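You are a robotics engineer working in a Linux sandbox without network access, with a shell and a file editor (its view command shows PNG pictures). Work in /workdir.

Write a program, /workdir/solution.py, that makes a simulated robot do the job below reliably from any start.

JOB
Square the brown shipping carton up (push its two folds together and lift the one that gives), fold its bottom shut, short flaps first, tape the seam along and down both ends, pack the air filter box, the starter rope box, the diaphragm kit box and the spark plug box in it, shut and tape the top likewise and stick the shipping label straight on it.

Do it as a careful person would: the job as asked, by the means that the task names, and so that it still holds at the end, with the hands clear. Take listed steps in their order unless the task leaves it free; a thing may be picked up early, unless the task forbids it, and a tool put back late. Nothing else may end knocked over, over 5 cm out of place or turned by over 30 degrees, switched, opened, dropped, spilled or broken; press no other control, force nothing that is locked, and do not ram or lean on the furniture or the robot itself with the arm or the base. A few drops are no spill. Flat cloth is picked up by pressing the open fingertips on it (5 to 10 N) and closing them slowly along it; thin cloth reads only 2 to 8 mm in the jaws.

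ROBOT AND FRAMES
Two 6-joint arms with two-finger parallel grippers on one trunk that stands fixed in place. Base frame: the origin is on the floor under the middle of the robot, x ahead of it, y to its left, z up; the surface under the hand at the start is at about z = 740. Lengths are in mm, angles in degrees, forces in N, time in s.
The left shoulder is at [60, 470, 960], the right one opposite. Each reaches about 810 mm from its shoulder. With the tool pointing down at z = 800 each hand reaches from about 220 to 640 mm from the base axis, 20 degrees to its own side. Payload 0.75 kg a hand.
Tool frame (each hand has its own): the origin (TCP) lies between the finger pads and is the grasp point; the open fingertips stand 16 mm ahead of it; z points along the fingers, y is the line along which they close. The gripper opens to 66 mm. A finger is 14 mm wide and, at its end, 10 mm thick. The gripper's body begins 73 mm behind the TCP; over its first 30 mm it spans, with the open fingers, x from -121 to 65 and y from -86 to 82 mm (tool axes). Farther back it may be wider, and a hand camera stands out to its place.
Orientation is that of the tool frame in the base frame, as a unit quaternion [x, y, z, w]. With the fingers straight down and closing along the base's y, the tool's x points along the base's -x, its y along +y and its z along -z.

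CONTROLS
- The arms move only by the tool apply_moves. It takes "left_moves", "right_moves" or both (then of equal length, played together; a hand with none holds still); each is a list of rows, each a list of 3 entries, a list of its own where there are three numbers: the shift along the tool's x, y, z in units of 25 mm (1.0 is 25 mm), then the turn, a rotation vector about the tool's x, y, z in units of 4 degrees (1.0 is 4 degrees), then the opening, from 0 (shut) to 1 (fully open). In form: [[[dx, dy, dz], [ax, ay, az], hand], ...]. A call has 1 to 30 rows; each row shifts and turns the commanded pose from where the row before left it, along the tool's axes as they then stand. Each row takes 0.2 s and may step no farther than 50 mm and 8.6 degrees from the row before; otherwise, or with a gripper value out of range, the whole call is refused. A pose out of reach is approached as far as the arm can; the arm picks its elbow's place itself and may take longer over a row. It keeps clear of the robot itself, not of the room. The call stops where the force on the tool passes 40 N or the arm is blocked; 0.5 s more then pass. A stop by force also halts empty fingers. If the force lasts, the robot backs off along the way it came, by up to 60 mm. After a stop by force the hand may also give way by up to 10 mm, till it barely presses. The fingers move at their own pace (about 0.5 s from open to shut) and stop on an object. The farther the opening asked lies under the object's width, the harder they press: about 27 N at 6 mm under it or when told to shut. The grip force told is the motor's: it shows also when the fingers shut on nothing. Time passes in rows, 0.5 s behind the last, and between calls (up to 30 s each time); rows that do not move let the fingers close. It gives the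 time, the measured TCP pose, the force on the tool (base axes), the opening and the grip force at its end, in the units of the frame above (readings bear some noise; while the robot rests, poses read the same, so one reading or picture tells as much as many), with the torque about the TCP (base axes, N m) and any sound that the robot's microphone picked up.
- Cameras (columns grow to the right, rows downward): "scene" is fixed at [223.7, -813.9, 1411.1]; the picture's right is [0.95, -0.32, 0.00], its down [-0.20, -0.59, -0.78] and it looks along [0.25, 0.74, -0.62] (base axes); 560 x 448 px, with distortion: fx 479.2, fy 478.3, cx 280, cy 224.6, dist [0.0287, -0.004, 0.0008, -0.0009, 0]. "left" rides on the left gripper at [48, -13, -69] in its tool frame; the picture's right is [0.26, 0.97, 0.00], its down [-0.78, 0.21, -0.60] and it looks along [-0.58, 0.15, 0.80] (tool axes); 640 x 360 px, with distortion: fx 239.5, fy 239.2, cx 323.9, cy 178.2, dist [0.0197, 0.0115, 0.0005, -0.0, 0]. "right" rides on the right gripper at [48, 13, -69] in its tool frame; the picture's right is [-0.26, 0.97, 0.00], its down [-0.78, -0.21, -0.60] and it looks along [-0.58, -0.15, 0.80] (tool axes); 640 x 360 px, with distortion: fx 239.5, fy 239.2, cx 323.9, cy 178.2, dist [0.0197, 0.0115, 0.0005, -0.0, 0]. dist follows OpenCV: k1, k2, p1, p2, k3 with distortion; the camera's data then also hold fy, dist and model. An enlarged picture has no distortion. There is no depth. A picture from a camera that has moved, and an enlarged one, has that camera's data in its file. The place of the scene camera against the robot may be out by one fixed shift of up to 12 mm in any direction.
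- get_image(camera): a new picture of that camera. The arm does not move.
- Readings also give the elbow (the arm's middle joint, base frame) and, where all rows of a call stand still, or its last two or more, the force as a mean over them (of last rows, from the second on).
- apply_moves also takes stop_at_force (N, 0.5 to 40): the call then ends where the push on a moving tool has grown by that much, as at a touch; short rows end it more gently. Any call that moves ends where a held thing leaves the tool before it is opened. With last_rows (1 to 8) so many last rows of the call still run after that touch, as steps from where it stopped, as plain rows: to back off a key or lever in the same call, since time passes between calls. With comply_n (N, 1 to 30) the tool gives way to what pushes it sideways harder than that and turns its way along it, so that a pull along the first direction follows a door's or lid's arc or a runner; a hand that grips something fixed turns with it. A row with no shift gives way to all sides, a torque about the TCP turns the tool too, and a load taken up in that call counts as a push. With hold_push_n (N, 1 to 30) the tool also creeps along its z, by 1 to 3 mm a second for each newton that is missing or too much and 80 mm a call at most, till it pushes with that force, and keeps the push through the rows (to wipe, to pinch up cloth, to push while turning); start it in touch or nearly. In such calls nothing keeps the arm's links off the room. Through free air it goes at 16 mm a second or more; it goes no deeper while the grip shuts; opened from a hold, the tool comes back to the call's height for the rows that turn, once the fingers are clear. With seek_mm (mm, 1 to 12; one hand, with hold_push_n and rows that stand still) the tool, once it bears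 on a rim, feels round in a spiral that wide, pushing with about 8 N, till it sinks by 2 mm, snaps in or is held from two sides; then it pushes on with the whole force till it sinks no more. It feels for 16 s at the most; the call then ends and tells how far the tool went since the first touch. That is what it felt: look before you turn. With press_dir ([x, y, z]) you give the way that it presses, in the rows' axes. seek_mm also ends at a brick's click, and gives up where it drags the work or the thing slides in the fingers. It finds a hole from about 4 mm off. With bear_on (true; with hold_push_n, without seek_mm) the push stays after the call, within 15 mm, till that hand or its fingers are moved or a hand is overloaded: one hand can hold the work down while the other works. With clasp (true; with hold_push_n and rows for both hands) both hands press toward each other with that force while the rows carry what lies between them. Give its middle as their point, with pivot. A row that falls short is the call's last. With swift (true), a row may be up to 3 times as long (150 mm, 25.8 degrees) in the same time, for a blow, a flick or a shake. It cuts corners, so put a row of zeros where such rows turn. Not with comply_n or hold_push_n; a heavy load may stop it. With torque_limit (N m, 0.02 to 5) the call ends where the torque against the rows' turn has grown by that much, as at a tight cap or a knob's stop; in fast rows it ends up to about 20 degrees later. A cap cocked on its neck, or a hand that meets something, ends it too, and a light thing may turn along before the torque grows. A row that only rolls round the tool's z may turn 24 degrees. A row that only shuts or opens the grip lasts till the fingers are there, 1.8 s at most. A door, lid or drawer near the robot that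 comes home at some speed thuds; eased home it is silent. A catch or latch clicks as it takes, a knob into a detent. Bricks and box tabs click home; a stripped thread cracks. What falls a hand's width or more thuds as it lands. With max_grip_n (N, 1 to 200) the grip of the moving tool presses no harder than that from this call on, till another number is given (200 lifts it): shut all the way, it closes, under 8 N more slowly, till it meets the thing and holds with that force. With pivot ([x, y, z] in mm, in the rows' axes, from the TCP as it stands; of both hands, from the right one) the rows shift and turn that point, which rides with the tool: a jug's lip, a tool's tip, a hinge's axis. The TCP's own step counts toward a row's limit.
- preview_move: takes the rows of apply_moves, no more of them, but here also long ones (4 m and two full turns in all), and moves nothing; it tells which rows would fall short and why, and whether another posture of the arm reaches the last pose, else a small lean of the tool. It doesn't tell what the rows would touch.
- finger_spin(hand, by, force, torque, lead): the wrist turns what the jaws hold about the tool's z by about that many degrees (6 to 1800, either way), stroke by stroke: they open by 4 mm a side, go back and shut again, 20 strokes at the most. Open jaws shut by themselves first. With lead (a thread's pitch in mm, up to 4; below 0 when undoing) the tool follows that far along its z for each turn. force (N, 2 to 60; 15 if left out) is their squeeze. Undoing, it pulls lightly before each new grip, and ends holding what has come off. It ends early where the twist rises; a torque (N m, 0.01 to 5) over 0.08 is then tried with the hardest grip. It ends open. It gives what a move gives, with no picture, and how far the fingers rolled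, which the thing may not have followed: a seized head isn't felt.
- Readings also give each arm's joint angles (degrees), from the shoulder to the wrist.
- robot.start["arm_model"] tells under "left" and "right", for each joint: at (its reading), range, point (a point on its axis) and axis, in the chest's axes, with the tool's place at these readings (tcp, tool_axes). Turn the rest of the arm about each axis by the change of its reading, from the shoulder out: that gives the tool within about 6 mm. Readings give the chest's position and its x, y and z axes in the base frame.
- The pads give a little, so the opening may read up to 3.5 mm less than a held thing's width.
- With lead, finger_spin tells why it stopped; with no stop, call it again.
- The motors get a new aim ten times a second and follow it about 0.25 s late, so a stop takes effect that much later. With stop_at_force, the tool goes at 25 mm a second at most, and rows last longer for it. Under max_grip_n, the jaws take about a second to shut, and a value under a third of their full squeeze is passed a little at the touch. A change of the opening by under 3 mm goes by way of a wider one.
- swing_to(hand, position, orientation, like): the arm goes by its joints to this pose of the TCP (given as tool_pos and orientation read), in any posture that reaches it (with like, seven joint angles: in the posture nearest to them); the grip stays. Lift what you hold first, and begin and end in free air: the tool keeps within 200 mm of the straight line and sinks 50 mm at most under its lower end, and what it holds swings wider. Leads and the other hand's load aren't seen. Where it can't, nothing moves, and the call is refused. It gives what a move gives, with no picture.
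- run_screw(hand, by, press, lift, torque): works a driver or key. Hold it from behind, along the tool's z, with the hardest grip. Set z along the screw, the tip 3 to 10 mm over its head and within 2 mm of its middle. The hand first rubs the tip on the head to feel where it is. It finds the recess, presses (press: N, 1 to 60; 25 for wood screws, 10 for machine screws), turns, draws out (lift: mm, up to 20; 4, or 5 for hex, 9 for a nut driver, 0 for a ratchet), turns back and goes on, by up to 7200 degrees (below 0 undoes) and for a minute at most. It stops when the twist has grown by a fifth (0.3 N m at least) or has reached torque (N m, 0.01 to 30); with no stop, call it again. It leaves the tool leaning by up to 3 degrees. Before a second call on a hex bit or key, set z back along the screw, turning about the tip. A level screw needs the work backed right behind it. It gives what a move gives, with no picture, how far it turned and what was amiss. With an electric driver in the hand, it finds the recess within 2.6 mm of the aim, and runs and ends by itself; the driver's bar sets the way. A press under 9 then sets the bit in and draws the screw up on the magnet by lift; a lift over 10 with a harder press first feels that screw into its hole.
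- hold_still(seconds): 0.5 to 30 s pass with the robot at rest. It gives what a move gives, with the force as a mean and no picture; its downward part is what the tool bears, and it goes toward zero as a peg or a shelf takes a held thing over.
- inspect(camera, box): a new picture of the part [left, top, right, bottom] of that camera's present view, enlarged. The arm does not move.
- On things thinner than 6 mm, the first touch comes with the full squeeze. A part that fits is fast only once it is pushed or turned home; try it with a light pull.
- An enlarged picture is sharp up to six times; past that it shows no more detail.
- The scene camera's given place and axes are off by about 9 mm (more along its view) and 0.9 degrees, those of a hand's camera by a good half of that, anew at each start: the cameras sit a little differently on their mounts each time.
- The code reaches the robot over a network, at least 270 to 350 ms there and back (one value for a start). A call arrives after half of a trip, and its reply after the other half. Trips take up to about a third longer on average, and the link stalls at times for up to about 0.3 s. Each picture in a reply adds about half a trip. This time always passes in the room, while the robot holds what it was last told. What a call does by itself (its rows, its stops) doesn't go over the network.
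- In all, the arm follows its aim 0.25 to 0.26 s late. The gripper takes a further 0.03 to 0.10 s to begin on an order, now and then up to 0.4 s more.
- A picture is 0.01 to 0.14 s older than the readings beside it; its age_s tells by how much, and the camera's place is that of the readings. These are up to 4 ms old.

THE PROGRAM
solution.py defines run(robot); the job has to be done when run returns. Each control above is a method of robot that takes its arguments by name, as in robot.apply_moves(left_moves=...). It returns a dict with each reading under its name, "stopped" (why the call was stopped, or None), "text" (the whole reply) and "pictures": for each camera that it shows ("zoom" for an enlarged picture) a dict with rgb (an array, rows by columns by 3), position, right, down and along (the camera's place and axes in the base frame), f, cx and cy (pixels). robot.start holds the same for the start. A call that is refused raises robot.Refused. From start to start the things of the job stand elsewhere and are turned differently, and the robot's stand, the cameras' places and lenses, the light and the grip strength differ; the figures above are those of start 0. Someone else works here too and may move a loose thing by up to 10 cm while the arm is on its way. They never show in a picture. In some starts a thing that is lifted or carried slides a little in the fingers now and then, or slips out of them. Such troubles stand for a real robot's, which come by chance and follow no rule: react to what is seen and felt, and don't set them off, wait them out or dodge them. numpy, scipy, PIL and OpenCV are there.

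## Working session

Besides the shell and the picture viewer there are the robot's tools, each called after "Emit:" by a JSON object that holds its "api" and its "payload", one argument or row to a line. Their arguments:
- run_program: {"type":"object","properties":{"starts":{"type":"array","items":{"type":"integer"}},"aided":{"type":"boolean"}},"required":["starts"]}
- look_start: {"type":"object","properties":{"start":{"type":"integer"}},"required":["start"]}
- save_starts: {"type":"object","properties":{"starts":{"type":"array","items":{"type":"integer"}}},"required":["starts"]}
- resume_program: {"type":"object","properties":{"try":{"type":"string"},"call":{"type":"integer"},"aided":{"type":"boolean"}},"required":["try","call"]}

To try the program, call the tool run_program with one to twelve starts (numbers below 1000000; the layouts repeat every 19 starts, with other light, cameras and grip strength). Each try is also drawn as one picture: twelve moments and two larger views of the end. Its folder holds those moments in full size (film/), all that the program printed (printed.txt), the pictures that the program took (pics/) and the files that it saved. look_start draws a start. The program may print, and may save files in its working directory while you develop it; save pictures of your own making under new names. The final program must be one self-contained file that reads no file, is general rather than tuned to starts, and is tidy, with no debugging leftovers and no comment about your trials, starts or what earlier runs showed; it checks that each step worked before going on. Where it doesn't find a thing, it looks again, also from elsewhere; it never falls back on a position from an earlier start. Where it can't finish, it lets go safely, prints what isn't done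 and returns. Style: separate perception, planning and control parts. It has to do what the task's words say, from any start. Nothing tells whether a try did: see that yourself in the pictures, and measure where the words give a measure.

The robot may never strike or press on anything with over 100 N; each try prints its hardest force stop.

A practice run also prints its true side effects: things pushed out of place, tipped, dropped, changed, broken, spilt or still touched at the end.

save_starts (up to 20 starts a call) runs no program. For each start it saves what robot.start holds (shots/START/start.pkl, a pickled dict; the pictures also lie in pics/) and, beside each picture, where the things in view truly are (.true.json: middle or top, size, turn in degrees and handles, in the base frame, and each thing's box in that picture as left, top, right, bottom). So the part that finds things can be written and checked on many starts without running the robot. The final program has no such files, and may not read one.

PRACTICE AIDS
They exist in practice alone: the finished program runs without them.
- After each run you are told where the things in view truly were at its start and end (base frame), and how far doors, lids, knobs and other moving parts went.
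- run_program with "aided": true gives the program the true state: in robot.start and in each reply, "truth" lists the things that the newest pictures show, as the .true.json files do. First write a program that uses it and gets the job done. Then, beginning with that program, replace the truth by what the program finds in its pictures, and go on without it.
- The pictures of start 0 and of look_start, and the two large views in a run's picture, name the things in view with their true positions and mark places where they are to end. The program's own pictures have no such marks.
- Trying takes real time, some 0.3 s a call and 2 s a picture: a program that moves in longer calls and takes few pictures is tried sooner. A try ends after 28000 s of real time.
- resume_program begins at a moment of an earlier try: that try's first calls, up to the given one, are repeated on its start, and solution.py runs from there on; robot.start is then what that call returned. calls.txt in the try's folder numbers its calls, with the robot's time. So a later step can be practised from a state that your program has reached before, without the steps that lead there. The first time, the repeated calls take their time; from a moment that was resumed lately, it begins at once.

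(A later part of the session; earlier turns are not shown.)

```bash
cd /workdir; cat runs/067_start21/notes.txt | tail -30; cat dev/tapelog.py; cat dev/t_e.py
```

```text
[87 t191 c22] put_box_down  sta[539 257]91(-3,6,0) dia[617  84]91(-2,7,1) air[300 320]90(-3,5,1) spa[280 440]90(-7,12,1) gun 5,6,2 label 3,6,1
[92 t197 c22] see_box sta  sta[538 259]93(-4,8,2) dia[617  84]91(-2,7,1) air[300 320]90(-3,5,1) spa[280 440]90(-7,12,1) gun 5,6,2 label 3,6,1
[99 t208 c22] take_box sta  True
[106 t218 c23] put_box_down  dia[617  84]91(-2,7,1) air[300 320]90(-3,5,1) spa[280 440]90(-7,12,1) sta[390 310]90(-5,4,2) gun 5,6,2 label 3,6,1
[106 t218 c23] take_box dia  False
[108 t222 c23] see_box dia dia[618  84]91(-1,7,1) air[300 320]90(-3,5,1) spa[280 440]90(-7,12,1) sta[390 310]90(-5,4,2) gun 5,6,2 label 3,6,1
[117 t241 c25] see_box dia dia[586 176]73(-1,7,2) air[300 320]90(-3,5,1) spa[280 440]90(-7,12,1) sta[390 310]90(-5,4,2) gun 5,6,2 label 3,6,1
[117 t241 c25] drag_box dia dia[586 176]73(-1,7,2) air[300 320]90(-3,5,1) spa[280 440]90(-7,12,1) sta[390 310]90(-5,4,2) gun 5,6,2 label 3,6,1
[117 t241 c25] take_box dia  False
[119 t244 c25] see_box dia dia[585 176]73(-2,7,2) air[300 320]90(-3,5,1) spa[280 440]90(-7,12,1) sta[390 310]90(-5,4,2) gun 5,6,2 label 3,6,1
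[127 t259 c27] see_box dia dia[529 243]76(-3,7,1) air[300 320]90(-3,5,1) spa[280 440]90(-7,12,1) sta[390 310]90(-5,4,2) gun 5,6,2 label 3,6,1
[127 t259 c27] drag_box dia dia[529 243]76(-3,7,1) air[300 320]90(-3,5,1) spa[280 440]90(-7,12,1) sta[390 310]90(-5,4,2) gun 5,6,2 label 3,6,1
[131 t266 c27] see_box dia  dia[528 244]76(-4,8,1) air[300 320]90(-3,5,1) spa[280 440]90(-7,12,1) sta[390 310]90(-5,4,2) gun 5,6,2 label 3,6,1
[135 t273 c27] take_box dia  True
[142 t286 c28] put_box_down  air[300 320]90(-3,5,1) spa[280 440]90(-7,12,1) sta[390 310]90(-5,4,2) dia[350 430]90(-6,9,1) gun 5,6,2 label 3,6,1
[143 t287 c28] CK s3 call 143
[143 t287 c28] == 3 squaring the carton up
[145 t290 c28] see_flat  flat [403. -22.] -111 c 2 err [2. 4.] 1.2 
[156 t310 c29] lift_fold  true K[382 -83 772] y-111 Z[ 54 -20] c22 B[0 -0 0 0] T[0 -0 0 0] err [-1. -1. -3.] 1.3 
[159 t316 c29] cmd 109 true 117 est 111 slide [17. -5.  8.] tilt -3 R [ 68. -23. 134.] [-4. -5.  3.] L [-126.  -19.   63.] [0. 1. 0.] 44.6
[161 t319 c30] cmd 121 true 133 est 127 slide [19. -5. 11.] tilt -5 R [ 43. -23. 116.] [-3. -3.  4.] L [-135.  -20.   62.] [-4.  3.  0.] 44.6
[163 t320 c30] cmd 129 true 135 est 131 slide [ 8. -4.  8.] tilt -3 R [ 26. -22. 110.] [-5. -7. 14.] L [-153.  -19.   57.] [-2.  4. -3.] 43.9
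[165 t322 c30] cmd 132 true 135 est 131 slide [ 1. -3.  7.] tilt -3 R [ 18. -21. 110.] [-6. -8. 17.] L [-161.  -19.   56.] [-2.  4. -4.] 44.1
[167 t324 c30] cmd 135 true 135 est 132 slide [-3. -3.  6.] tilt -2 R [ 13. -21. 109.] [ -5. -10.  20.] L [-166.  -19.   53.] [-2.  4. -4.] 43.4
[169 t325 c30] cmd 137 true 135 est 132 slide [-10.  -3.   6.] tilt -2 R [  6. -21. 109.] [-6. -9. 22.] L [-173.  -20.   53.] [-3.  3. -5.] 43.5
[171 t327 c30] cmd 140 true 135 est 132 slide [-12.  -3.   6.] tilt -2 R [  3. -21. 109.] [ -6. -10.  25.] L [-176.  -21.   53.] [-4.  3. -4.] 43.3
[173 t328 c30] cmd 142 true 135 est 132 slide [-18.  -2.   5.] tilt -2 R [ -2. -21. 108.] [ -8. -12.  27.] L [-181.  -21.   52.] [-4.  2. -4.] 42.6
[175 t333 c30] cmd 95 true 99 est 100 slide [14.  0.  2.] tilt 0 R [102. -21. 143.] [ 3.  2. -3.] L [-117.  -15.   67.] [ 5. -2. -4.] 45.0
[180 t348 c32] see_carton  true K[401 -29 819] y-111 Z[ 53 -21] c92 B[-0 -0 0 0] T[-0 -0 0 0] err [ 2.  3. -0.] 1.1 
[181 t350 c32] CK s4 call 181
"""roller path in carton axes from the log: tapelog.py RUN"""
from h import *
import re
def tapelog(run,cks=('s5','s12')):
    d=f'/workdir/runs/{run}/'; L=open(d+'log.txt').read().split('\n'); notes=open(d+'notes.txt').read()
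    rig=pickle.load(open(sorted(glob.glob(d+'ck_s*.pkl'))[0],'rb'))['rig']
    for m in re.finditer(r'\[(\d+) .*take_gun  true K\[\s*(-?\d+)\s+(-?\d+)\s+(\d+)\] y(-?\d+).*\n(?:.*\n)*?\[(\d+) .*tape_seam',notes):
        a,x,y,z,yaw,b=map(int,m.groups()); at=on_table(x,y,yaw,z); print(run,a,b)
        for i,l in enumerate(L):
            k=re.match(r'#(\d+) .*rows=(\S+) .* R(\[.*?\]) F(\[.*?\]) w(\S+)',l)
            if k and a<int(k.group(1))<=b:
                h=re.search(r'heard: ([\w, ]*)',L[i+1]) if not L[i+1].startswith('#') else None
                print(' ',k.group(1),k.group(2),(at.inv()@np.array(eval(k.group(3)))).round(),(np.array(eval(k.group(4)))@at.rot).round(),k.group(5),h and h.group(1) or '')
for r in sys.argv[1:]: tapelog(r)
from h import *
ims=[]
for f in sorted(glob.glob(f'../runs/{sys.argv[1]}_start*/end_*.png')):
    im=cv2.imread(f); im=cv2.resize(im,(400,225),interpolation=cv2.INTER_AREA); cv2.putText(im,f.split('start')[1][:-4],(5,20),0,0.6,(255,255,255),2); ims.append(im)
sheet(ims,4)
```

```bash
cd /workdir; grep -h -E "cmd|see_carton" runs/067_start22/notes.txt runs/067_start28/notes.txt | cut -c1-150; grep -E "drag|see_box|FAIL" runs/067_start23/notes.txt runs/067_start28/notes.txt | cut -c1-170
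```

```text
[163 t370 c69] cmd 109 true 113 est 108 slide [15. -0.  3.] tilt -1 R [ 69. -16. 136.] [-3. -4.  2.] L [-129.  -18.   61.] [-3.  2.  1.] 44.7
[165 t372 c69] cmd 121 true 127 est 126 slide [17. -1.  6.] tilt -2 R [ 46. -17. 117.] [-2. -4.  4.] L [-140.  -18.   59.] [-3.  2.  1.] 44.7
[167 t373 c69] cmd 129 true 135 est 133 slide [12. -1.  8.] tilt -3 R [ 29. -17. 107.] [-3. -6.  7.] L [-152.  -19.   58.] [-2.  0. -1.] 44.4
[169 t375 c70] cmd 130 true 135 est 133 slide [ 8. -1.  7.] tilt -3 R [ 25. -17. 107.] [-3. -6. 12.] L [-156.  -18.   57.] [-3.  1. -2.] 44.4
[171 t376 c70] cmd 132 true 135 est 134 slide [ 5. -0.  7.] tilt -3 R [ 22. -17. 106.] [-4. -7. 13.] L [-160.  -18.   56.] [-2.  2. -3.] 43.9
[173 t378 c70] cmd 133 true 135 est 134 slide [ 2. -0.  6.] tilt -2 R [ 19. -16. 106.] [-3. -7. 14.] L [-162.  -19.   55.] [-2.  2. -4.] 44.0
[175 t380 c70] cmd 134 true 135 est 134 slide [ 1. -0.  6.] tilt -2 R [ 17. -16. 106.] [-3. -7. 14.] L [-164.  -20.   54.] [-3.  2. -2.] 44.0
[177 t384 c70] cmd 95 true 96 est 100 slide [7. 4. 2.] tilt 0 R [103. -14. 146.] [ 3.  3. -3.] L [-120.  -15.   66.] [ 4. -1. -3.] 44.8
[182 t398 c72] see_carton  true K[373  44 819] y-104 Z[ 56 -14] c91 B[0 -0 0 0] T[0 -0 1 0] err [ 1.  6. -0.] 1.0 
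[231 t538 c53] cmd 109 true 113 est 113 slide [13. -0.  2.] tilt 0 R [ 71. -21. 132.] [-4. -5.  4.] L [-129.  -17.   62.] [1. 2. 1.] 44.6
[233 t540 c53] cmd 121 true 133 est 130 slide [21. -2.  7.] tilt -3 R [ 45. -23. 112.] [-3. -5.  4.] L [-136.  -20.   60.] [-0.  1.  1.] 44.5
[235 t542 c53] cmd 129 true 135 est 133 slide [6. 0. 6.] tilt -2 R [ 26. -21. 108.] [-6. -9. 12.] L [-154.  -20.   56.] [ 2.  3. -2.] 44.2
[237 t544 c54] cmd 131 true 135 est 133 slide [3. 1. 6.] tilt -2 R [ 22. -20. 108.] [-6. -8. 15.] L [-158.  -20.   54.] [ 3.  2. -5.] 44.0
[239 t545 c54] cmd 133 true 135 est 133 slide [-1.  1.  5.] tilt -2 R [ 19. -19. 108.] [-5. -9. 17.] L [-162.  -20.   53.] [ 1.  2. -5.] 43.7
[241 t547 c54] cmd 135 true 135 est 133 slide [-3.  1.  5.] tilt -2 R [ 16. -19. 107.] [ -8. -10.  18.] L [-164.  -21.   52.] [-3.  1. -1.] 43.3
[243 t548 c54] cmd 136 true 135 est 133 slide [-6.  2.  5.] tilt -2 R [ 13. -18. 107.] [ -8. -12.  19.] L [-167.  -21.   52.] [-1.  2. -3.] 42.9
[245 t550 c54] cmd 137 true 135 est 133 slide [-8.  2.  5.] tilt -2 R [ 10. -18. 107.] [ -7. -11.  21.] L [-170.  -22.   52.] [-1.  1. -3.] 42.9
[247 t554 c54] cmd 95 true 97 est 100 slide [8. 6. 2.] tilt 0 R [105. -17. 143.] [ 5.  2. -3.] L [-118.  -11.   69.] [ 2.  0. -3.] 44.7
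[252 t568 c55] see_carton  true K[454  -4 819] y-103 Z[ 56 -13] c92 B[0 -0 0 0] T[0 -0 0 0] err [-0.  0. -0.] 0.1 
runs/067_start23/notes.txt:[58 t143 c21] see_box dia  air[500 240]-8(3,3,-0) sta[599 -95]136(4,-0,2) dia[330 190]74(4,1,0) spa[639 230]101(5,3,1) gun 7,1,1 label 7,0,1
runs/067_start23/notes.txt:[75 t167 c22] see_box air  air[501 239]-7(4,2,1) sta[599 -95]136(4,-0,2) spa[639 230]101(5,3,1) dia[300 320]90(2,3,0) gun 7,1,1 label 7,0,1
runs/067_start23/notes.txt:[89 t192 c23] see_box spa sta[599 -95]136(4,-0,2) spa[638 229]101(4,2,1) dia[300 320]90(2,3,0) air[380 340]90(3,2,1) gun 7,1,1 label 7,0,1
runs/067_start23/notes.txt:[97 t207 c24] see_box spa sta[599 -95]136(4,-0,2) spa[542 264]104(3,2,1) dia[300 320]90(2,3,0) air[380 340]90(3,2,1) gun 7,1,1 label 7,0,1
runs/067_start23/notes.txt:[97 t207 c24] drag_box spa sta[599 -95]136(4,-0,2) spa[542 264]104(3,2,1) dia[300 320]90(2,3,0) air[380 340]90(3,2,1) gun 7,1,1 label 7,0,1
runs/067_start23/notes.txt:[102 t216 c24] see_box spa  sta[599 -95]136(4,-0,2) spa[543 265]104(4,3,1) dia[300 320]90(2,3,0) air[380 340]90(3,2,1) gun 7,1,1 label 7,0,1
runs/067_start23/notes.txt:[115 t238 c26] see_box sta sta[601 -93]134(6,2,0) dia[300 320]90(2,3,0) air[380 340]90(3,2,1) spa[480 290]0(2,4,1) gun 7,1,1 label 7,0,1
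runs/067_start23/notes.txt:[125 t268 c27] see_box sta sta[629  -2]114(6,2,1) dia[300 320]90(2,3,0) air[380 340]90(3,2,1) spa[480 290]0(2,4,1) gun 7,1,1 label 7,0,1
runs/067_start23/notes.txt:[125 t268 c27] drag_box sta sta[629  -2]114(6,2,1) dia[300 320]90(2,3,0) air[380 340]90(3,2,1) spa[480 290]0(2,4,1) gun 7,1,1 label 7,0,1
runs/067_start23/notes.txt:[127 t271 c27] see_box sta sta[629  -1]114(6,3,1) dia[300 320]90(2,3,0) air[380 340]90(3,2,1) spa[480 290]0(2,4,1) gun 7,1,1 label 7,0,1
runs/067_start23/notes.txt:[142 t303 c29] FAIL in see_box the starter rope box was not found
runs/067_start23/notes.txt:[142 t303 c29] FAIL in drag_box the starter rope box was not found
runs/067_start23/notes.txt:[159 t334 c32] FAIL in see_box the starter rope box was not found
runs/067_start23/notes.txt:[159 t334 c32] FAIL in take_box the starter rope box was not found
runs/067_start23/notes.txt:[175 t363 c34] FAIL in see_box the starter rope box was not found
runs/067_start23/notes.txt:[175 t363 c34] FAIL in take_box the starter rope box was not found
runs/067_start28/notes.txt:[58 t162 c29] see_box air  air[363 310]65(-1,-1,0) sta[639 -86]-3(-0,-1,-0) dia[414 191]-10(-3,-6,-1) spa[650  86]89(-0,-0,0) gun 1,1,1 label 1
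runs/067_start28/notes.txt:[74 t187 c30] see_box dia  sta[639 -86]-3(-0,-1,-0) dia[416 197]-8(-1,0,1) spa[650  86]89(-0,-0,0) air[300 320]90(0,0,0) gun 1,1,1 label 1,-2,1
runs/067_start28/notes.txt:[88 t213 c31] see_box spa sta[639 -86]-3(-0,-1,-0) spa[650  85]89(-0,-1,0) air[300 320]90(0,0,0) dia[390 320]90(0,0,1) gun 1,1,1 label 1,-2,1
runs/067_start28/notes.txt:[97 t234 c32] see_box spa sta[639 -86]-3(-0,-1,-0) spa[534 282]100(0,0,0) air[300 320]90(0,0,0) dia[390 320]90(0,0,1) gun 1,1,1 label 1,-2,1
runs/067_start28/notes.txt:[97 t234 c32] drag_box spa sta[639 -86]-3(-0,-1,-0) spa[534 282]100(0,0,0) air[300 320]90(0,0,0) dia[390 320]90(0,0,1) gun 1,1,1 label 1,-2,1
runs/067_start28/notes.txt:[102 t242 c32] see_box spa  sta[639 -86]-3(-0,-1,-0) spa[534 282]100(-0,0,0) air[300 320]90(0,0,0) dia[390 320]90(0,0,1) gun 1,1,1 label 1,-2,1
runs/067_start28/notes.txt:[118 t272 c33] see_box sta sta[639 -85]-4(0,-0,-1) air[300 320]90(0,0,0) dia[390 320]90(0,0,1) spa[310 410]0(3,0,0) gun 1,1,1 label 1,-2,1
runs/067_start28/notes.txt:[128 t303 c35] see_box sta sta[651 -37]13(0,0,-1) air[300 320]90(0,0,0) dia[390 320]90(0,0,1) spa[310 410]0(3,0,0) gun 1,1,1 label 1,-2,1
runs/067_start28/notes.txt:[128 t303 c35] drag_box sta sta[651 -37]13(0,0,-1) air[300 320]90(0,0,0) dia[390 320]90(0,0,1) spa[310 410]0(3,0,0) gun 1,1,1 label 1,-2,1
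runs/067_start28/notes.txt:[130 t308 c35] see_box sta sta[651 -37]14(0,0,-0) air[300 320]90(0,0,0) dia[390 320]90(0,0,1) spa[310 410]0(3,0,0) gun 1,1,1 label 1,-2,1
runs/067_start28/notes.txt:[140 t337 c36] see_box sta sta[645 -28]17(0,0,-0) air[300 320]90(0,0,0) dia[390 320]90(0,0,1) spa[310 410]0(3,0,0) gun 1,1,1 label 1,-2,1
runs/067_start28/notes.txt:[140 t337 c36] drag_box sta sta[645 -28]17(0,0,-0) air[300 320]90(0,0,0) dia[390 320]90(0,0,1) spa[310 410]0(3,0,0) gun 1,1,1 label 1,-2,1
runs/067_start28/notes.txt:[142 t340 c37] see_box sta sta[645 -28]17(0,0,-0) air[300 320]90(0,0,0) dia[390 320]90(0,0,1) spa[310 410]0(3,0,0) gun 1,1,1 label 1,-2,1
runs/067_start28/notes.txt:[152 t371 c38] see_box sta sta[648 -39]20(-0,1,-1) air[300 320]90(0,0,0) dia[390 320]90(0,0,1) spa[310 410]0(3,0,0) gun 1,1,1 label 1,-2,1
runs/067_start28/notes.txt:[152 t371 c38] drag_box sta sta[648 -39]20(-0,1,-1) air[300 320]90(0,0,0) dia[390 320]90(0,0,1) spa[310 410]0(3,0,0) gun 1,1,1 label 1,-2,1
runs/067_start28/notes.txt:[154 t374 c39] see_box sta sta[648 -40]21(0,0,-0) air[300 320]90(0,0,0) dia[390 320]90(0,0,1) spa[310 410]0(3,0,0) gun 1,1,1 label 1,-2,1
runs/067_start28/notes.txt:[163 t405 c40] see_box sta sta[612   0]25(0,0,0) air[300 320]90(0,0,0) dia[390 320]90(0,0,1) spa[310 410]0(3,0,0) gun 1,1,1 label 1,-2,1
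runs/067_start28/notes.txt:[163 t405 c40] drag_box sta sta[612   0]25(0,0,0) air[300 320]90(0,0,0) dia[390 320]90(0,0,1) spa[310 410]0(3,0,0) gun 1,1,1 label 1,-2,1
runs/067_start28/notes.txt:[169 t420 c42] see_box sta sta[612   0]26(0,0,1) air[300 320]90(0,0,0) dia[390 320]90(0,0,1) spa[310 410]0(3,0,0) gun 1,1,1 label 1,-2,1
runs/067_start28/notes.txt:[177 t436 c43] see_box sta sta[637 152]37(1,0,1) air[300 320]90(0,0,0) dia[390 320]90(0,0,1) spa[310 410]0(3,0,0) gun 1,1,1 label 1,-2,1
runs/067_start28/notes.txt:[177 t436 c43] drag_box sta sta[637 152]37(1,0,1) air[300 320]90(0,0,0) dia[390 320]90(0,0,1) spa[310 410]0(3,0,0) gun 1,1,1 label 1,-2,1
runs/067_start28/notes.txt:[179 t439 c43] see_box sta sta[636 153]37(0,1,1) air[300 320]90(0,0,0) dia[390 320]90(0,0,1) spa[310 410]0(3,0,0) gun 1,1,1 label 1,-2,1
runs/067_start28/notes.txt:[187 t456 c45] see_box sta sta[519 249]40(-0,1,-0) air[300 320]90(0,0,0) dia[390 320]90(0,0,1) spa[310 410]0(3,0,0) gun 1,1,1 label 1,-2,1
runs/067_start28/notes.txt:[187 t456 c45] drag_box sta sta[519 249]40(-0,1,-0) air[300 320]90(0,0,0) dia[390 320]90(0,0,1) spa[310 410]0(3,0,0) gun 1,1,1 label 1,-2,1
runs/067_start28/notes.txt:[191 t462 c45] see_box sta  sta[519 248]40(-0,0,-0) air[300 320]90(0,0,0) dia[390 320]90(0,0,1) spa[310 410]0(3,0,0) gun 1,1,1 label 1,-2,1
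```

```bash
cd /workdir; grep -E "^#(119|12[0-9]|13[0-9]|14[0-9]|15[0-9]|160) (apply|swing)" runs/067_start28/log.txt | sed 's/apply_moves {} //' | cut -c1-210; echo; grep -E "^#(11[6-9]|12[0-9]|13[0-5]) (apply|swing)" runs/067_start23/log.txt | sed 's/apply_moves {} //' | cut -c1-210
```

```text
#119 rows=[23] t=278.2 L[342.2, 480.1, 1047.9] F[4.6, -0.7, 0.9] w65.9 R[338.9, -477.2, 1048.7] F[0.7, -0.3, -0.3] w66.1 stop=None q[-2, -15, 109, -1, 85, -1, -3, -16, 109, 2, 86, -3] g0.1,0.1
#120 rows=[18] t=282.7 L[340.5, 480.6, 1047.3] F[3.9, -0.4, 1.1] w65.9 R[639.0, -91.0, 835.6] F[-8.2, -5.4, 0.7] w0.0 stop=None q[-2, -16, 109, -1, 85, -1, 33, 59, 42, 2, 45, -1] g0.1,22.7
#121 rows=[2] t=284.0 L[340.3, 480.6, 1047.3] F[3.5, 0.1, 0.7] w65.9 R[637.9, -90.5, 805.9] F[1.1, 0.4, 2.1] w0.0 stop=None q[-2, -16, 109, -1, 85, -1, 33, 62, 44, 1, 42, -1] g0.0,22.6
#122 rows=[1] t=285.0 L[340.2, 480.6, 1047.3] F[3.6, 0.2, 0.8] w65.9 R[635.0, -93.8, 795.8] F[2.2, 1.5, 2.4] w0.0 stop=None q[-2, -16, 109, -1, 85, -1, 33, 62, 45, 2, 41, -1] g0.0,22.6
#123 rows=[1] t=286.0 L[340.1, 480.7, 1047.2] F[2.6, 0.2, -0.9] w65.9 R[634.4, -95.9, 796.9] F[11.8, 7.7, -2.3] w0.0 stop=None q[-2, -16, 109, -1, 85, -1, 33, 61, 46, 1, 40, -1] g0.2,22.6
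#124 rows=[1] t=287.1 L[340.0, 480.7, 1047.2] F[3.0, 0.1, -0.2] w65.9 R[634.0, -95.1, 797.0] F[-6.2, -4.5, 1.1] w0.0 stop=None q[-2, -16, 109, -1, 85, -1, 33, 61, 46, 2, 40, -2] g0.1,23.2
#125 rows=[24] t=292.8 L[339.1, 480.7, 1047.1] F[2.1, 0.7, 0.0] w65.9 R[615.3, 7.0, 823.8] F[9.8, 7.4, -3.9] w0.0 stop=None q[-2, -16, 109, -1, 86, -1, 41, 62, 48, 0, 18, -1] g0.1,22.4
#126 rows=[26] t=299.0 L[338.8, 480.8, 1047.2] F[2.0, 0.1, -0.2] w65.9 R[338.7, -479.7, 1045.5] F[4.2, 0.7, 1.9] w0.0 stop=None q[-2, -16, 109, -1, 86, -1, -4, -15, 109, 2, 86, -4] g0.0,22.5
#127 rows=[17] t=303.4 L[543.0, 76.4, 911.2] F[-6.4, 5.2, -0.4] w65.9 R[337.1, -479.6, 1045.1] F[4.6, 0.2, 0.6] w0.0 stop=None q[40, 49, 43, -2, 71, -13, -4, -15, 109, 2, 86, -4] g0.1,23.4
#129 rows=[13] t=307.7 L[577.0, 43.4, 898.3] F[2.0, -0.1, 1.7] w65.9 R[336.5, -479.7, 1044.8] F[2.8, -0.4, 0.1] w0.0 stop=None q[31, 50, 54, 41, 48, 36, -4, -15, 109, 2, 86, -4] g0.0,22.6
#131 rows=[16] t=312.9 L[341.8, 480.5, 1044.9] F[4.8, -0.5, 1.4] w65.9 R[336.0, -479.7, 1044.7] F[2.6, 0.2, 0.1] w0.0 stop=None q[-2, -15, 109, -1, 85, -1, -4, -15, 109, 2, 86, -4] g0.1,22.5
#132 rows=[19] t=317.6 L[339.9, 481.0, 1044.2] F[3.6, -1.5, -0.6] w65.9 R[649.1, -44.3, 833.2] F[-9.5, -5.8, 0.7] w0.0 stop=None q[-2, -16, 110, -1, 85, -1, 36, 63, 41, 1, 31, -1] g0.1,22.8
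#133 rows=[2] t=318.8 L[339.7, 481.1, 1044.2] F[3.1, -0.2, 0.8] w65.9 R[650.4, -45.2, 805.5] F[-8.2, -4.8, 2.1] w0.0 stop=None q[-2, -16, 110, -1, 85, -1, 36, 66, 41, 1, 28, -1] g0.0,23.6
#134 rows=[1] t=319.8 L[339.6, 481.1, 1044.1] F[3.6, 0.0, 1.3] w65.9 R[647.2, -47.3, 796.8] F[12.9, 9.5, -3.1] w0.0 stop=None q[-2, -16, 110, -1, 85, -1, 36, 65, 43, 2, 27, -2] g0.1,22.7
#135 rows=[1] t=320.9 L[339.5, 481.1, 1044.1] F[4.1, 0.4, 1.0] w65.9 R[646.7, -49.2, 795.8] F[8.1, 6.4, -3.7] w0.0 stop=None q[-2, -16, 110, -1, 85, -1, 36, 65, 43, 1, 27, -1] g0.1,23.0
#136 rows=[1] t=321.9 L[339.4, 481.2, 1044.1] F[2.3, 0.0, 0.4] w65.9 R[642.7, -53.4, 784.4] F[4.6, 2.3, -0.4] w0.0 stop=None q[-2, -16, 110, -1, 85, -1, 36, 65, 45, 1, 26, -1] g0.1,22.9
#137 rows=[19] t=326.6 L[338.9, 481.1, 1044.4] F[2.2, 0.5, 0.6] w65.9 R[613.2, 2.1, 820.0] F[9.2, 7.4, -4.6] w0.0 stop=None q[-2, -16, 110, -1, 85, -1, 40, 61, 51, 0, 16, 0] g0.0,23.0
#138 rows=[25] t=332.6 L[338.5, 481.2, 1044.4] F[1.8, 0.3, 0.6] w65.9 R[339.8, -475.5, 1043.5] F[5.1, -0.4, 1.6] w0.0 stop=None q[-2, -16, 110, -1, 85, -1, -3, -15, 109, 2, 86, -4] g0.0,22.4
#139 rows=[17] t=337.0 L[545.2, 71.3, 912.3] F[-8.0, 6.6, -1.2] w65.9 R[338.1, -475.7, 1043.2] F[3.8, -0.3, 0.8] w0.0 stop=None q[40, 50, 40, -2, 72, -13, -3, -15, 109, 2, 86, -4] g0.1,22.5
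#141 rows=[9] t=340.4 L[575.6, 48.8, 904.4] F[-8.6, 5.1, 0.0] w65.9 R[337.6, -475.7, 1043.1] F[2.7, 0.1, 0.6] w0.0 stop=None q[32, 57, 34, 26, 66, 25, -3, -15, 110, 2, 86, -4] g0.0,22.6
#143 rows=[21] t=346.6 L[342.5, 480.3, 1045.3] F[4.2, -0.2, 1.4] w65.9 R[337.2, -475.5, 1042.7] F[2.3, 0.3, 1.1] w0.0 stop=None q[-2, -15, 109, -1, 85, -1, -3, -15, 110, 2, 86, -4] g0.1,22.8
#144 rows=[19] t=351.3 L[340.9, 480.8, 1044.5] F[3.9, -0.1, 0.1] w65.9 R[642.0, -34.4, 834.2] F[-5.0, -4.4, 1.3] w0.0 stop=None q[-2, -15, 109, -1, 85, -1, 37, 62, 41, 1, 31, 0] g0.1,22.7
#145 rows=[2] t=352.6 L[340.7, 480.9, 1044.4] F[4.2, 0.3, -0.2] w65.9 R[644.4, -35.8, 806.1] F[-4.8, -3.8, 1.2] w0.0 stop=None q[-2, -15, 109, -1, 85, -1, 36, 65, 41, 1, 28, 0] g0.1,23.1
#146 rows=[1] t=353.6 L[340.6, 480.9, 1044.4] F[3.8, 0.7, 1.1] w65.9 R[639.8, -39.7, 794.1] F[2.4, 2.2, 2.0] w0.0 stop=None q[-2, -15, 109, -1, 85, -1, 36, 65, 43, 1, 28, 0] g0.1,22.8
#147 rows=[1] t=354.6 L[340.4, 480.9, 1044.4] F[4.0, 0.1, 0.9] w65.9 R[637.1, -40.0, 788.1] F[3.1, 1.1, 0.1] w0.0 stop=None q[-2, -15, 109, -1, 85, -1, 36, 65, 44, 2, 27, -2] g0.0,23.0
#148 rows=[1] t=355.7 L[340.4, 480.8, 1044.2] F[3.8, 0.2, 0.7] w65.9 R[639.3, -40.3, 792.9] F[-8.9, -6.7, 0.9] w0.0 stop=None q[-2, -15, 109, -1, 85, -1, 36, 66, 43, 2, 28, -1] g0.0,22.9
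#149 rows=[16] t=359.8 L[340.0, 480.9, 1044.1] F[3.1, 0.5, 0.1] w65.9 R[616.7, 0.2, 825.2] F[7.7, 7.0, -3.4] w0.0 stop=None q[-2, -15, 109, -1, 85, -1, 40, 62, 45, 1, 25, -1] g0.1,22.8
#150 rows=[26] t=365.9 L[339.6, 481.2, 1044.2] F[2.9, -0.1, -0.2] w65.9 R[334.5, -476.8, 1044.1] F[3.5, 0.0, 1.6] w0.0 stop=None q[-2, -15, 109, -1, 85, -1, -3, -16, 110, 2, 86, -4] g0.0,22.8
#151 rows=[18] t=370.6 L[546.6, 68.0, 909.9] F[-8.2, 6.9, -1.2] w65.9 R[332.7, -477.7, 1043.2] F[4.3, 0.0, 1.1] w0.0 stop=None q[40, 52, 38, -2, 74, -13, -3, -16, 110, 2, 86, -4] g0.1,22.9
#153 rows=[9] t=374.1 L[582.7, 36.6, 904.0] F[-5.5, 2.6, -0.2] w65.9 R[332.3, -477.7, 1043.0] F[2.5, 0.0, 1.1] w0.0 stop=None q[33, 66, 17, 24, 74, 29, -3, -16, 110, 2, 86, -4] g0.0,22.7
#155 rows=[28] t=381.6 L[345.4, 483.4, 1043.2] F[3.8, -0.2, 1.1] w65.9 R[331.4, -477.6, 1042.8] F[2.8, 0.6, 1.3] w0.0 stop=None q[-2, -15, 109, -1, 84, -1, -3, -16, 110, 2, 86, -4] g0.0,22.8
#156 rows=[18] t=386.1 L[344.0, 483.7, 1042.7] F[3.7, 0.0, 1.4] w65.9 R[641.7, -45.3, 832.6] F[-7.7, -5.5, 1.6] w0.0 stop=None q[-2, -15, 109, -1, 85, -1, 36, 60, 45, 1, 29, 0] g0.0,23.4
#157 rows=[2] t=387.4 L[343.8, 483.7, 1042.6] F[3.0, -0.6, 0.3] w65.9 R[646.2, -47.5, 805.0] F[-6.6, -3.8, 2.0] w0.0 stop=None q[-2, -15, 109, -1, 85, -1, 36, 64, 45, 2, 26, -2] g0.0,22.3
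#158 rows=[1] t=388.4 L[343.6, 483.8, 1042.6] F[3.7, -0.4, 0.2] w65.9 R[644.8, -50.8, 796.7] F[1.0, 1.0, 1.2] w0.0 stop=None q[-2, -15, 109, -1, 85, -1, 36, 64, 45, 1, 26, 0] g0.0,23.1
#159 rows=[1] t=389.4 L[343.5, 483.8, 1042.6] F[2.7, -0.9, 0.4] w65.9 R[642.3, -51.7, 792.2] F[1.1, 1.1, 1.6] w0.0 stop=None q[-2, -15, 109, -1, 85, -1, 36, 64, 46, 1, 26, -1] g0.0,22.5
#160 rows=[16] t=393.5 L[343.1, 484.1, 1042.5] F[3.5, 0.8, -0.4] w65.9 R[611.0, -15.5, 823.0] F[8.1, 6.9, -4.3] w0.0 stop=None q[-2, -15, 109, -1, 85, -1, 39, 60, 48, 1, 28, -2] g0.0,23.3

#116 rows=[17] t=242.8 L[340.7, 485.5, 1046.0] F[4.1, 0.2, 1.8] w65.8 R[330.3, -481.0, 1045.1] F[0.1, 0.0, 0.6] w65.9 stop=None q[-2, -14, 108, -2, 87, -5, -4, -16, 110, 2, 88, -1] g0.1,0.2
#117 rows=[16] t=247.0 L[339.3, 485.9, 1045.6] F[3.6, -0.1, 0.7] w65.8 R[591.8, -101.0, 835.9] F[-6.5, -5.2, 0.2] w0.0 stop=None q[-2, -15, 108, -2, 87, -5, 34, 53, 51, 1, 52, 1] g0.2,26.0
#118 rows=[2] t=248.3 L[339.2, 485.9, 1045.5] F[3.5, -0.6, -0.2] w65.8 R[595.6, -103.7, 801.3] F[-3.4, -1.9, 1.3] w0.0 stop=None q[-2, -15, 108, -2, 87, -5, 34, 57, 51, 1, 49, 2] g0.0,25.9
#119 rows=[1] t=249.3 L[339.0, 486.0, 1045.4] F[3.8, 0.4, 0.8] w65.8 R[595.2, -101.8, 801.1] F[0.9, 1.0, 2.2] w0.0 stop=None q[-2, -15, 108, -2, 87, -5, 34, 57, 51, 2, 49, 1] g0.0,26.0
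#120 rows=[1] t=250.3 L[338.9, 486.0, 1045.4] F[3.3, 0.2, 0.4] w65.8 R[593.1, -104.7, 796.1] F[1.9, 0.7, 1.8] w0.0 stop=None q[-2, -15, 108, -2, 87, -5, 34, 57, 52, 1, 49, 1] g0.0,25.4
#121 rows=[1] t=251.3 L[338.8, 486.0, 1045.4] F[3.0, -0.2, 0.0] w65.8 R[594.5, -104.3, 796.0] F[-8.8, -5.6, 0.5] w0.0 stop=None q[-2, -15, 108, -2, 87, -5, 34, 57, 50, 1, 50, 1] g0.0,25.7
#122 rows=[28] t=257.9 L[338.2, 486.0, 1045.3] F[3.3, -0.3, 1.0] w65.8 R[594.7, 27.2, 820.8] F[8.8, 7.7, -3.7] w0.0 stop=None q[-2, -15, 109, -2, 87, -5, 43, 62, 48, 1, 19, 2] g0.0,25.7
#123 rows=[26] t=264.0 L[337.8, 486.1, 1045.3] F[3.1, -0.1, -0.1] w65.8 R[331.4, -476.3, 1044.3] F[3.8, 0.3, 1.8] w0.0 stop=None q[-2, -15, 109, -2, 87, -5, -3, -16, 110, 2, 87, -1] g0.0,25.5
#124 rows=[17] t=268.4 L[544.5, 95.0, 917.3] F[-8.9, 5.6, -0.9] w65.8 R[330.1, -476.4, 1043.9] F[4.6, 0.5, -0.1] w0.0 stop=None q[31, 52, 38, 21, 80, 26, -3, -16, 110, 2, 87, -1] g0.0,25.9
#126 rows=[5] t=271.1 L[567.9, 57.0, 913.2] F[-9.7, 6.1, 0.2] w65.8 R[329.8, -476.5, 1043.9] F[2.7, 0.4, 1.1] w0.0 stop=None q[31, 55, 36, 29, 69, 50, -3, -16, 110, 2, 87, -1] g0.0,25.9
#128 rows=[18] t=277.0 L[611.0, -6.7, 830.0] F[1.3, -1.4, 1.0] w0.1 R[329.3, -476.7, 1043.8] F[3.1, 1.3, 0.4] w0.0 stop=None q[41, 61, 46, -3, 23, -2, -3, -16, 110, 2, 87, -1] g22.8,25.6
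#129 rows=[2] t=278.2 L[612.5, -4.9, 799.7] F[-6.9, 7.1, 1.6] w0.1 R[329.2, -476.7, 1043.8] F[2.3, 0.6, -0.9] w0.0 stop=None q[41, 64, 46, -2, 20, -2, -3, -16, 110, 2, 87, -1] g22.8,25.5
#130 rows=[1] t=279.2 L[611.7, -3.8, 791.6] F[-8.5, 7.2, 1.9] w0.1 R[329.2, -476.7, 1043.8] F[1.5, 0.3, 0.3] w0.0 stop=None q[41, 65, 45, -3, 21, -2, -3, -16, 110, 2, 88, -1] g22.4,25.7
#131 rows=[1] t=280.3 L[611.2, -3.3, 788.2] F[-0.6, -0.4, 2.6] w0.1 R[329.1, -476.7, 1043.9] F[2.1, 0.4, 1.3] w0.0 stop=None q[41, 66, 46, -3, 20, -2, -3, -16, 110, 2, 88, -1] g22.1,25.9
#132 rows=[1] t=281.3 L[610.9, -3.6, 786.4] F[-8.1, 6.7, 3.0] w0.1 R[329.0, -476.7, 1043.9] F[1.5, 0.1, 0.1] w0.0 stop=None q[41, 66, 45, -2, 22, -2, -3, -16, 110, 2, 88, -1] g22.4,26.7
#133 rows=[30] t=288.4 L[519.6, 156.7, 758.8] F[5.2, -3.2, -4.2] w0.1 R[328.5, -476.4, 1043.9] F[2.2, 0.0, -1.2] w0.0 stop=None q[35, 42, 91, -3, 20, 0, -3, -16, 110, 2, 88, -1] g23.2,26.1
#134 rows=[14] t=292.0 L[498.9, 202.0, 822.5] F[-0.7, -0.5, -3.9] w0.1 R[328.4, -476.5, 1044.0] F[0.7, 1.1, 0.0] w0.0 stop=None q[32, 29, 99, -2, 27, -2, -3, -16, 110, 2, 88, -1] g22.9,25.9
#135 rows=[4] t=293.7 L[452.5, 237.6, 926.5] F[0.1, 0.9, -3.1] w65.7 R[328.4, -476.5, 1044.0] F[2.0, 0.2, -0.5] w0.0 stop=None q[32, 20, 89, -2, 68, -17, -3, -16, 110, 2, 88, -1] g0.0,25.6
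```

```bash
cd /workdir/dev; cat dry_all.py; cat dry.py 2>/dev/null | head -70
```

```text
"""kinematic dry run of the whole job on true layouts: python3 dry_all.py LAST k..."""
import sys,traceback
from h import *
from lay import things
import lib
src=open('dry.py').read(); exec(src[src.index('class Mock'):src.index('run,name=')])
STIFFNESS[:]=1e6
lib.gone_from=lambda *a:False; lib.box_in_carton=lambda *a:True
Rig.look=lambda s,h:True
class Dry(Job):
    def calibrate_arms(s):
        T=s.T; c=T.get('carton',dict(centre=[430,10],yaw=-90)); s.rest(*HANDS); flat=on_table(*c['centre'][:2],c['yaw'])
        s.search('f',lambda v:1,[vec(400,-70,TABLE)],('right',),420)
        for h in ('right','left'):
            for q in calibration_postures(s.rig.arms[h],flat@(FLAT_MIDDLE,0,5)): s.go(h,q)
            s.rest(h)
        s.flat=flat
    def survey(s):
        T=s.T; o=[s.look_at('left',t,370,62) for t in [vec(330,450,TABLE),vec(480,320,TABLE),vec(600,80,TABLE)]]; s.rest('left')
        o+=[s.look_at('right',t,370,55) for t in [vec(620,-200,TABLE),s.flat.pos+(70,-400,0)]]; s.rest('right')
        if not all(o): s.o.append(str(o))
        t=T['shipping label']; s.label=on_table(*t['centre'][:2],t['yaw'],LABEL_LEVEL)
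        t=T.get('red tape gun',dict(centre=[s.flat.pos[0]+44,s.flat.pos[1]-401],yaw=10)); s.gun=on_table(*t['centre'][:2],t['yaw'],GUN_LEVEL)
        s.boxes={n:(on_table(*T[n]['centre'][:2],T[n]['yaw'],TABLE+BOXES[n][2]),BOXES[n]) for n in BOXES}
        s.table=TableMap([]); P=s.table.PLACES; s.bare=(P[...,0]>min(290,s.flat.pos[0]-120))&(P[...,0]<s.flat.pos[0]+250)&(P[...,1]<s.label.pos[1]+740)
        fx=max(s.flat.pos[0]+265,max(b[0].pos[0] for b in s.boxes.values())+40); s.board=[(Pose((fx+b+100,s.label.pos[1]+335,TABLE)),vec(100,250,H)) for b,H in((0,60),(25,130),(60,280))]
    def see_box(s,n,view=None):
        if not view: s.search(n,lambda v:1,[s.boxes[n][0].pos],('left',),260)
    def see_flat(s): s.search('flat',lambda v:1,[s.flat@(FLAT_MIDDLE,0,0)],('right','left'),380)
    def see_carton(s,hands=HANDS,guesses=None,shear=2):
        o=[s.look_at(h,s.carton.pose.pos,370,50,0) for h in hands]
        if not all(o): s.o.append(f'noview{o}')
        if s.carton.roll!=-90: s.carton.corner=90.
    def see_gun(s): s.search('gun',lambda v:1,[s.gun.pos],('right',),270)
    def search(s,what,find,*a):
        super().search(what,lambda v:1,*a); return s.label
    def holds(s,*a): return True
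    def press_folds(s,f,*st,**k): super().press_folds(f,*st,**k); return -.5*st[-1][0]
    def check_tape(s): s.see_carton()
    def check_label(s): s.see_carton(); s.search('l',0,[s.carton.pose.pos+LID*UP],HANDS,280)
    def drag_box(s,n):
        p=s.boxes[n][0].pos; super().drag_box(n); s.o.append(f'drag {n[:3]}{p[:2].astype(int)}{s.boxes[n][0].pos[:2].astype(int)}')
    def put_box_down(s,*a):
        n=s.box_in_hand[0]; super().put_box_down(*a); s.o.append(n[:3])
    def slide_flat(s,p): s.o.append(f'slide{(p.pos-s.flat.pos)[:2].astype(int)}'); super().slide_flat(p)
    def carry(s,*a):
        r=super().carry(*a)
        if not r: s.o.append(f'nocarry{a}')
        return r
class Rb: pass
_play=Rig.play
def play(rig,tracks,*a,**k):
    names=[f.name for f in traceback.extract_stack() if hasattr(Job,f.name) and f.name not in('go','search','rest','look_at')]; who=(names or ['-'])[-1]
    if job.table and 'go' not in [f.name for f in traceback.extract_stack()]:
        B={'board':job.board,'gun':job.gun_blocks(),'feeder':[(job.label@Pose(FEEDER),FEEDER_HALF),(job.label,LABEL_HALF)],'box':list(job.boxes.values())}
        for n,b in B.items():
            if not b or (n,who) in(('gun','take_gun'),('gun','put_gun_back'),('feeder','peel_label'),('box','take_box'),('box','put_box_down'),('box','drag_box')): continue
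            sp=Space(b)
            for h,t in tracks.items():
                arm=rig.arms[h]; c=min((sp.off(p)-r).min() for p,r in(arm_balls(h,q,arm.opening,arm.load) for q in t))
                if c<15: job.near[f'{who}/{n}/{h[0]}']=min(c,job.near.get(f'{who}/{n}/{h[0]}',99))
    return _play(rig,tracks,*a,**k)
Rig.play=play
for k in map(int,sys.argv[2:]):
    Rb.start=pickle.load(open(f'/workdir/shots/{k}/start.pkl','rb')); m=Mock(Rig(Rb),0,{}); job=Dry(Rig(m)); job.T=things(k); job.o=[]; job.near={}; t=time.time()
    for name,step in job.steps()[:int(sys.argv[1])+1]:
        try: step()
        except Failure as e: job.o.append(f'FAIL {name}: {e} @'+'>'.join(f.name for f in traceback.extract_tb(e.__traceback__)[1:])); break
    print(k,f't{m.t:.0f} c{time.time()-t:.0f}',*job.o,*[f'{a}={b:.0f}' for a,b in job.near.items()],flush=True)
"""kinematic dry run: python3 dry.py RUNDIR CKNAME"""
import sys,os,runpy,collections
from h import *
import h
class Mock:
    class Refused(Exception): pass
    def __init__(s,rig,t,truth):
        s.cmd={k:rig.arms[k].ordered for k in HANDS}; s.q={k:rig.arms[k].joints for k in HANDS}; s.w={k:rig.arms[k].width for k in HANDS}; s.t=t
        s.pic=pickle.load(open('/workdir/shots/14/start.pkl','rb'))['pictures']; s.truth=list(truth.values()); s.start=s.reply()
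        for k in HANDS: s.start[k+'_tool_pos']=rig.arms[k].read.pos.tolist()
    def reply(s):
        r=dict(t=round(s.t,1),stopped=None,text='',truth=s.truth)
        for k in HANDS:
            q=inverse(k,s.cmd[k],s.q[k],-1); assert q is not None,(k,s.cmd[k].pos); s.q[k]=q
            elbow,wrist,tool=arm_points(k,q)
            q=q-SAG*sum(joint_torques(k,q,p,w*UP)*(np.arange(6)<c) for p,w,c in((elbow,.8,2),(wrist,1,3),(tool.pos,.7,6))); p=forward(k,q)
            r.update({k+'_tool_pos':p.pos.round(1).tolist(),k+'_orientation':Rotation.from_matrix(p.rot).as_quat(),k+'_joint angles':np.insert(q,2,0),k+'_contact_force':[0,0,0],k+'_moment':[0,0,0],k+'_width':s.w[k],k+'_finger_force':0})
        return r
    def apply_moves(s,**kw):
        for k in HANDS:
            for d,a,g in kw.get(k+'_moves',[]): s.cmd[k]=s.cmd[k]@Pose(np.array(d)*25,rot_of(np.array(a)*4)); s.w[k]=g*66; s.reply()
        s.t+=.8+.2*max(len(kw.get(k+'_moves',[])) for k in HANDS); return s.reply()
    def swing_to(s,hand,position,orientation,like): s.cmd[hand]=Pose(position,Rotation.from_quat(orientation).as_matrix()); s.q[hand]=np.delete(like,2); s.t+=1.5; return s.reply()
    def hold_still(s,seconds): s.t+=seconds; return s.reply()
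    def preview_move(s,**kw): return dict(text='')
    def get_image(s,camera): return dict(pictures={camera:s.pic[camera]},truth=s.truth)
    def inspect(s,camera,box): return s.get_image(camera)
run,name=sys.argv[1:3]; d=pickle.load(open(f'/workdir/runs/{run}/ck_{name}.pkl','rb'))
w='/tmp/dry/000_'+run.split('_')[1]; os.makedirs(w,exist_ok=True); os.chdir(w); h.DRY=True; STIFFNESS[:]=1e6
m=Mock(d['rig'],d['t'],d['truth']); runpy.run_path('/workdir/solution.py')['run'](m); print('dry ok, t',round(m.t-d['t']),'call',d['n'])
```

```bash
cd /workdir; for s in 23 26 21 22 36; do echo == $s; grep -E "roller true" runs/063_start$s/notes.txt | sed 's/.*roller //' | awk '{l[NR]=$0} END{for(i=1;i<=NR;i++) if (l[i] ~ /bel\[ *-(9|1)[0-9][0-9]?\./ || l[i] ~ /bel\[ *-[789][0-9]\./) print l[i]}' | cut -c1-120 | head -12; done
```

```text
== 23
true[-78.   4.  63.] t21 s1 bel[-75.  -0.  64.] t22 w22.1 272:rip, rip, rip
true[-127.   -3.   53.] t49 s3 bel[-127.   -1.   54.] t50 w22.1 274:rip, rip
true[-121.   -6.   57.] t51 s4 bel[-116.   -1.   64.] t54 w22.3 
true[-123.  -19.   54.] t59 s7 bel[-124.   -4.   56.] t60 w21.9 
true[-131.   -3.    9.] t51 s4 bel[-129.    0.   10.] t52 w21.9 
true[-108.    4.   64.] t53 s1 bel[-117.    2.   67.] t53 w21.9 369:rip, rip
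true[-66.  20.  63.] t58 s-2 bel[-80.  11.  68.] t59 w22.0 
true[-45.   5.  64.] t68 s2 bel[-72.   6.  41.] t60 w24.1 375:rip
true[-128.   -2.   47.] t49 s1 bel[-125.    2.   50.] t50 w21.7 481:rip, rip
true[-128.    3.   28.] t46 s1 bel[-105.    6.   49.] t54 w23.7 483:rip
true[-128.    3.  -17.] t44 s2 bel[-97.   4.  12.] t55 w24.9 485:rip
true[-152.    0.  -22.] t41 s3 bel[-118.    2.    6.] t53 w24.9 
== 26
true[-68.   2.  64.] t23 s2 bel[-70.   2.  67.] t23 w21.8 252:rip, rip, rip
true[-128.   -7.   49.] t49 s3 bel[-130.   -1.   54.] t50 w21.8 254:rip, rip
true[-127.    2.   24.] t43 s4 bel[-104.    5.   50.] t54 w24.8 256:rip
true[-129.   -4.  -14.] t42 s6 bel[-98.   2.  19.] t55 w25.6 258:snap
true[-146.   -5.  -20.] t40 s5 bel[-115.    1.   11.] t53 w25.6 
true[-127.   -3.   50.] t49 s3 bel[-128.   -2.   53.] t50 w21.9 512:rip, rip
true[-127.    6.   26.] t45 s2 bel[-105.    4.   52.] t54 w24.5 514:rip
true[-128.    4.  -16.] t42 s2 bel[-96.   3.  17.] t55 w25.4 516:rip, snap, rip
true[-150.    1.  -22.] t40 s2 bel[-117.    0.   10.] t53 w25.4 
== 21
== 22
== 36
true[-76.   1.  63.] t22 s1 bel[-74.  -1.  65.] t23 w21.8 253:rip, rip, rip
true[-126.   -4.   53.] t51 s2 bel[-128.   -0.   52.] t50 w21.8 255:rip, rip
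true[-127.    0.   33.] t46 s3 bel[-110.    1.   52.] t54 w23.4 257:rip
true[-127.   -0.   -4.] t46 s3 bel[-106.    1.   18.] t55 w24.1 259:rip
true[-148.   -2.  -12.] t44 s4 bel[-125.   -1.   11.] t53 w24.2 
true[-72.   7.  63.] t23 s1 bel[-70.   3.  65.] t23 w21.8 521:rip, rip, rip
true[-123.    4.   54.] t50 s2 bel[-124.    3.   56.] t50 w21.8 523:rip, rip
true[-127.    6.   20.] t46 s2 bel[-106.    2.   43.] t55 w24.3 525:rip
true[-128.    8.   -9.] t45 s2 bel[-102.    6.   18.] t55 w24.8 527:rip, snap, rip
true[-147.    7.  -13.] t42 s3 bel[-120.    5.   13.] t53 w24.8 
```

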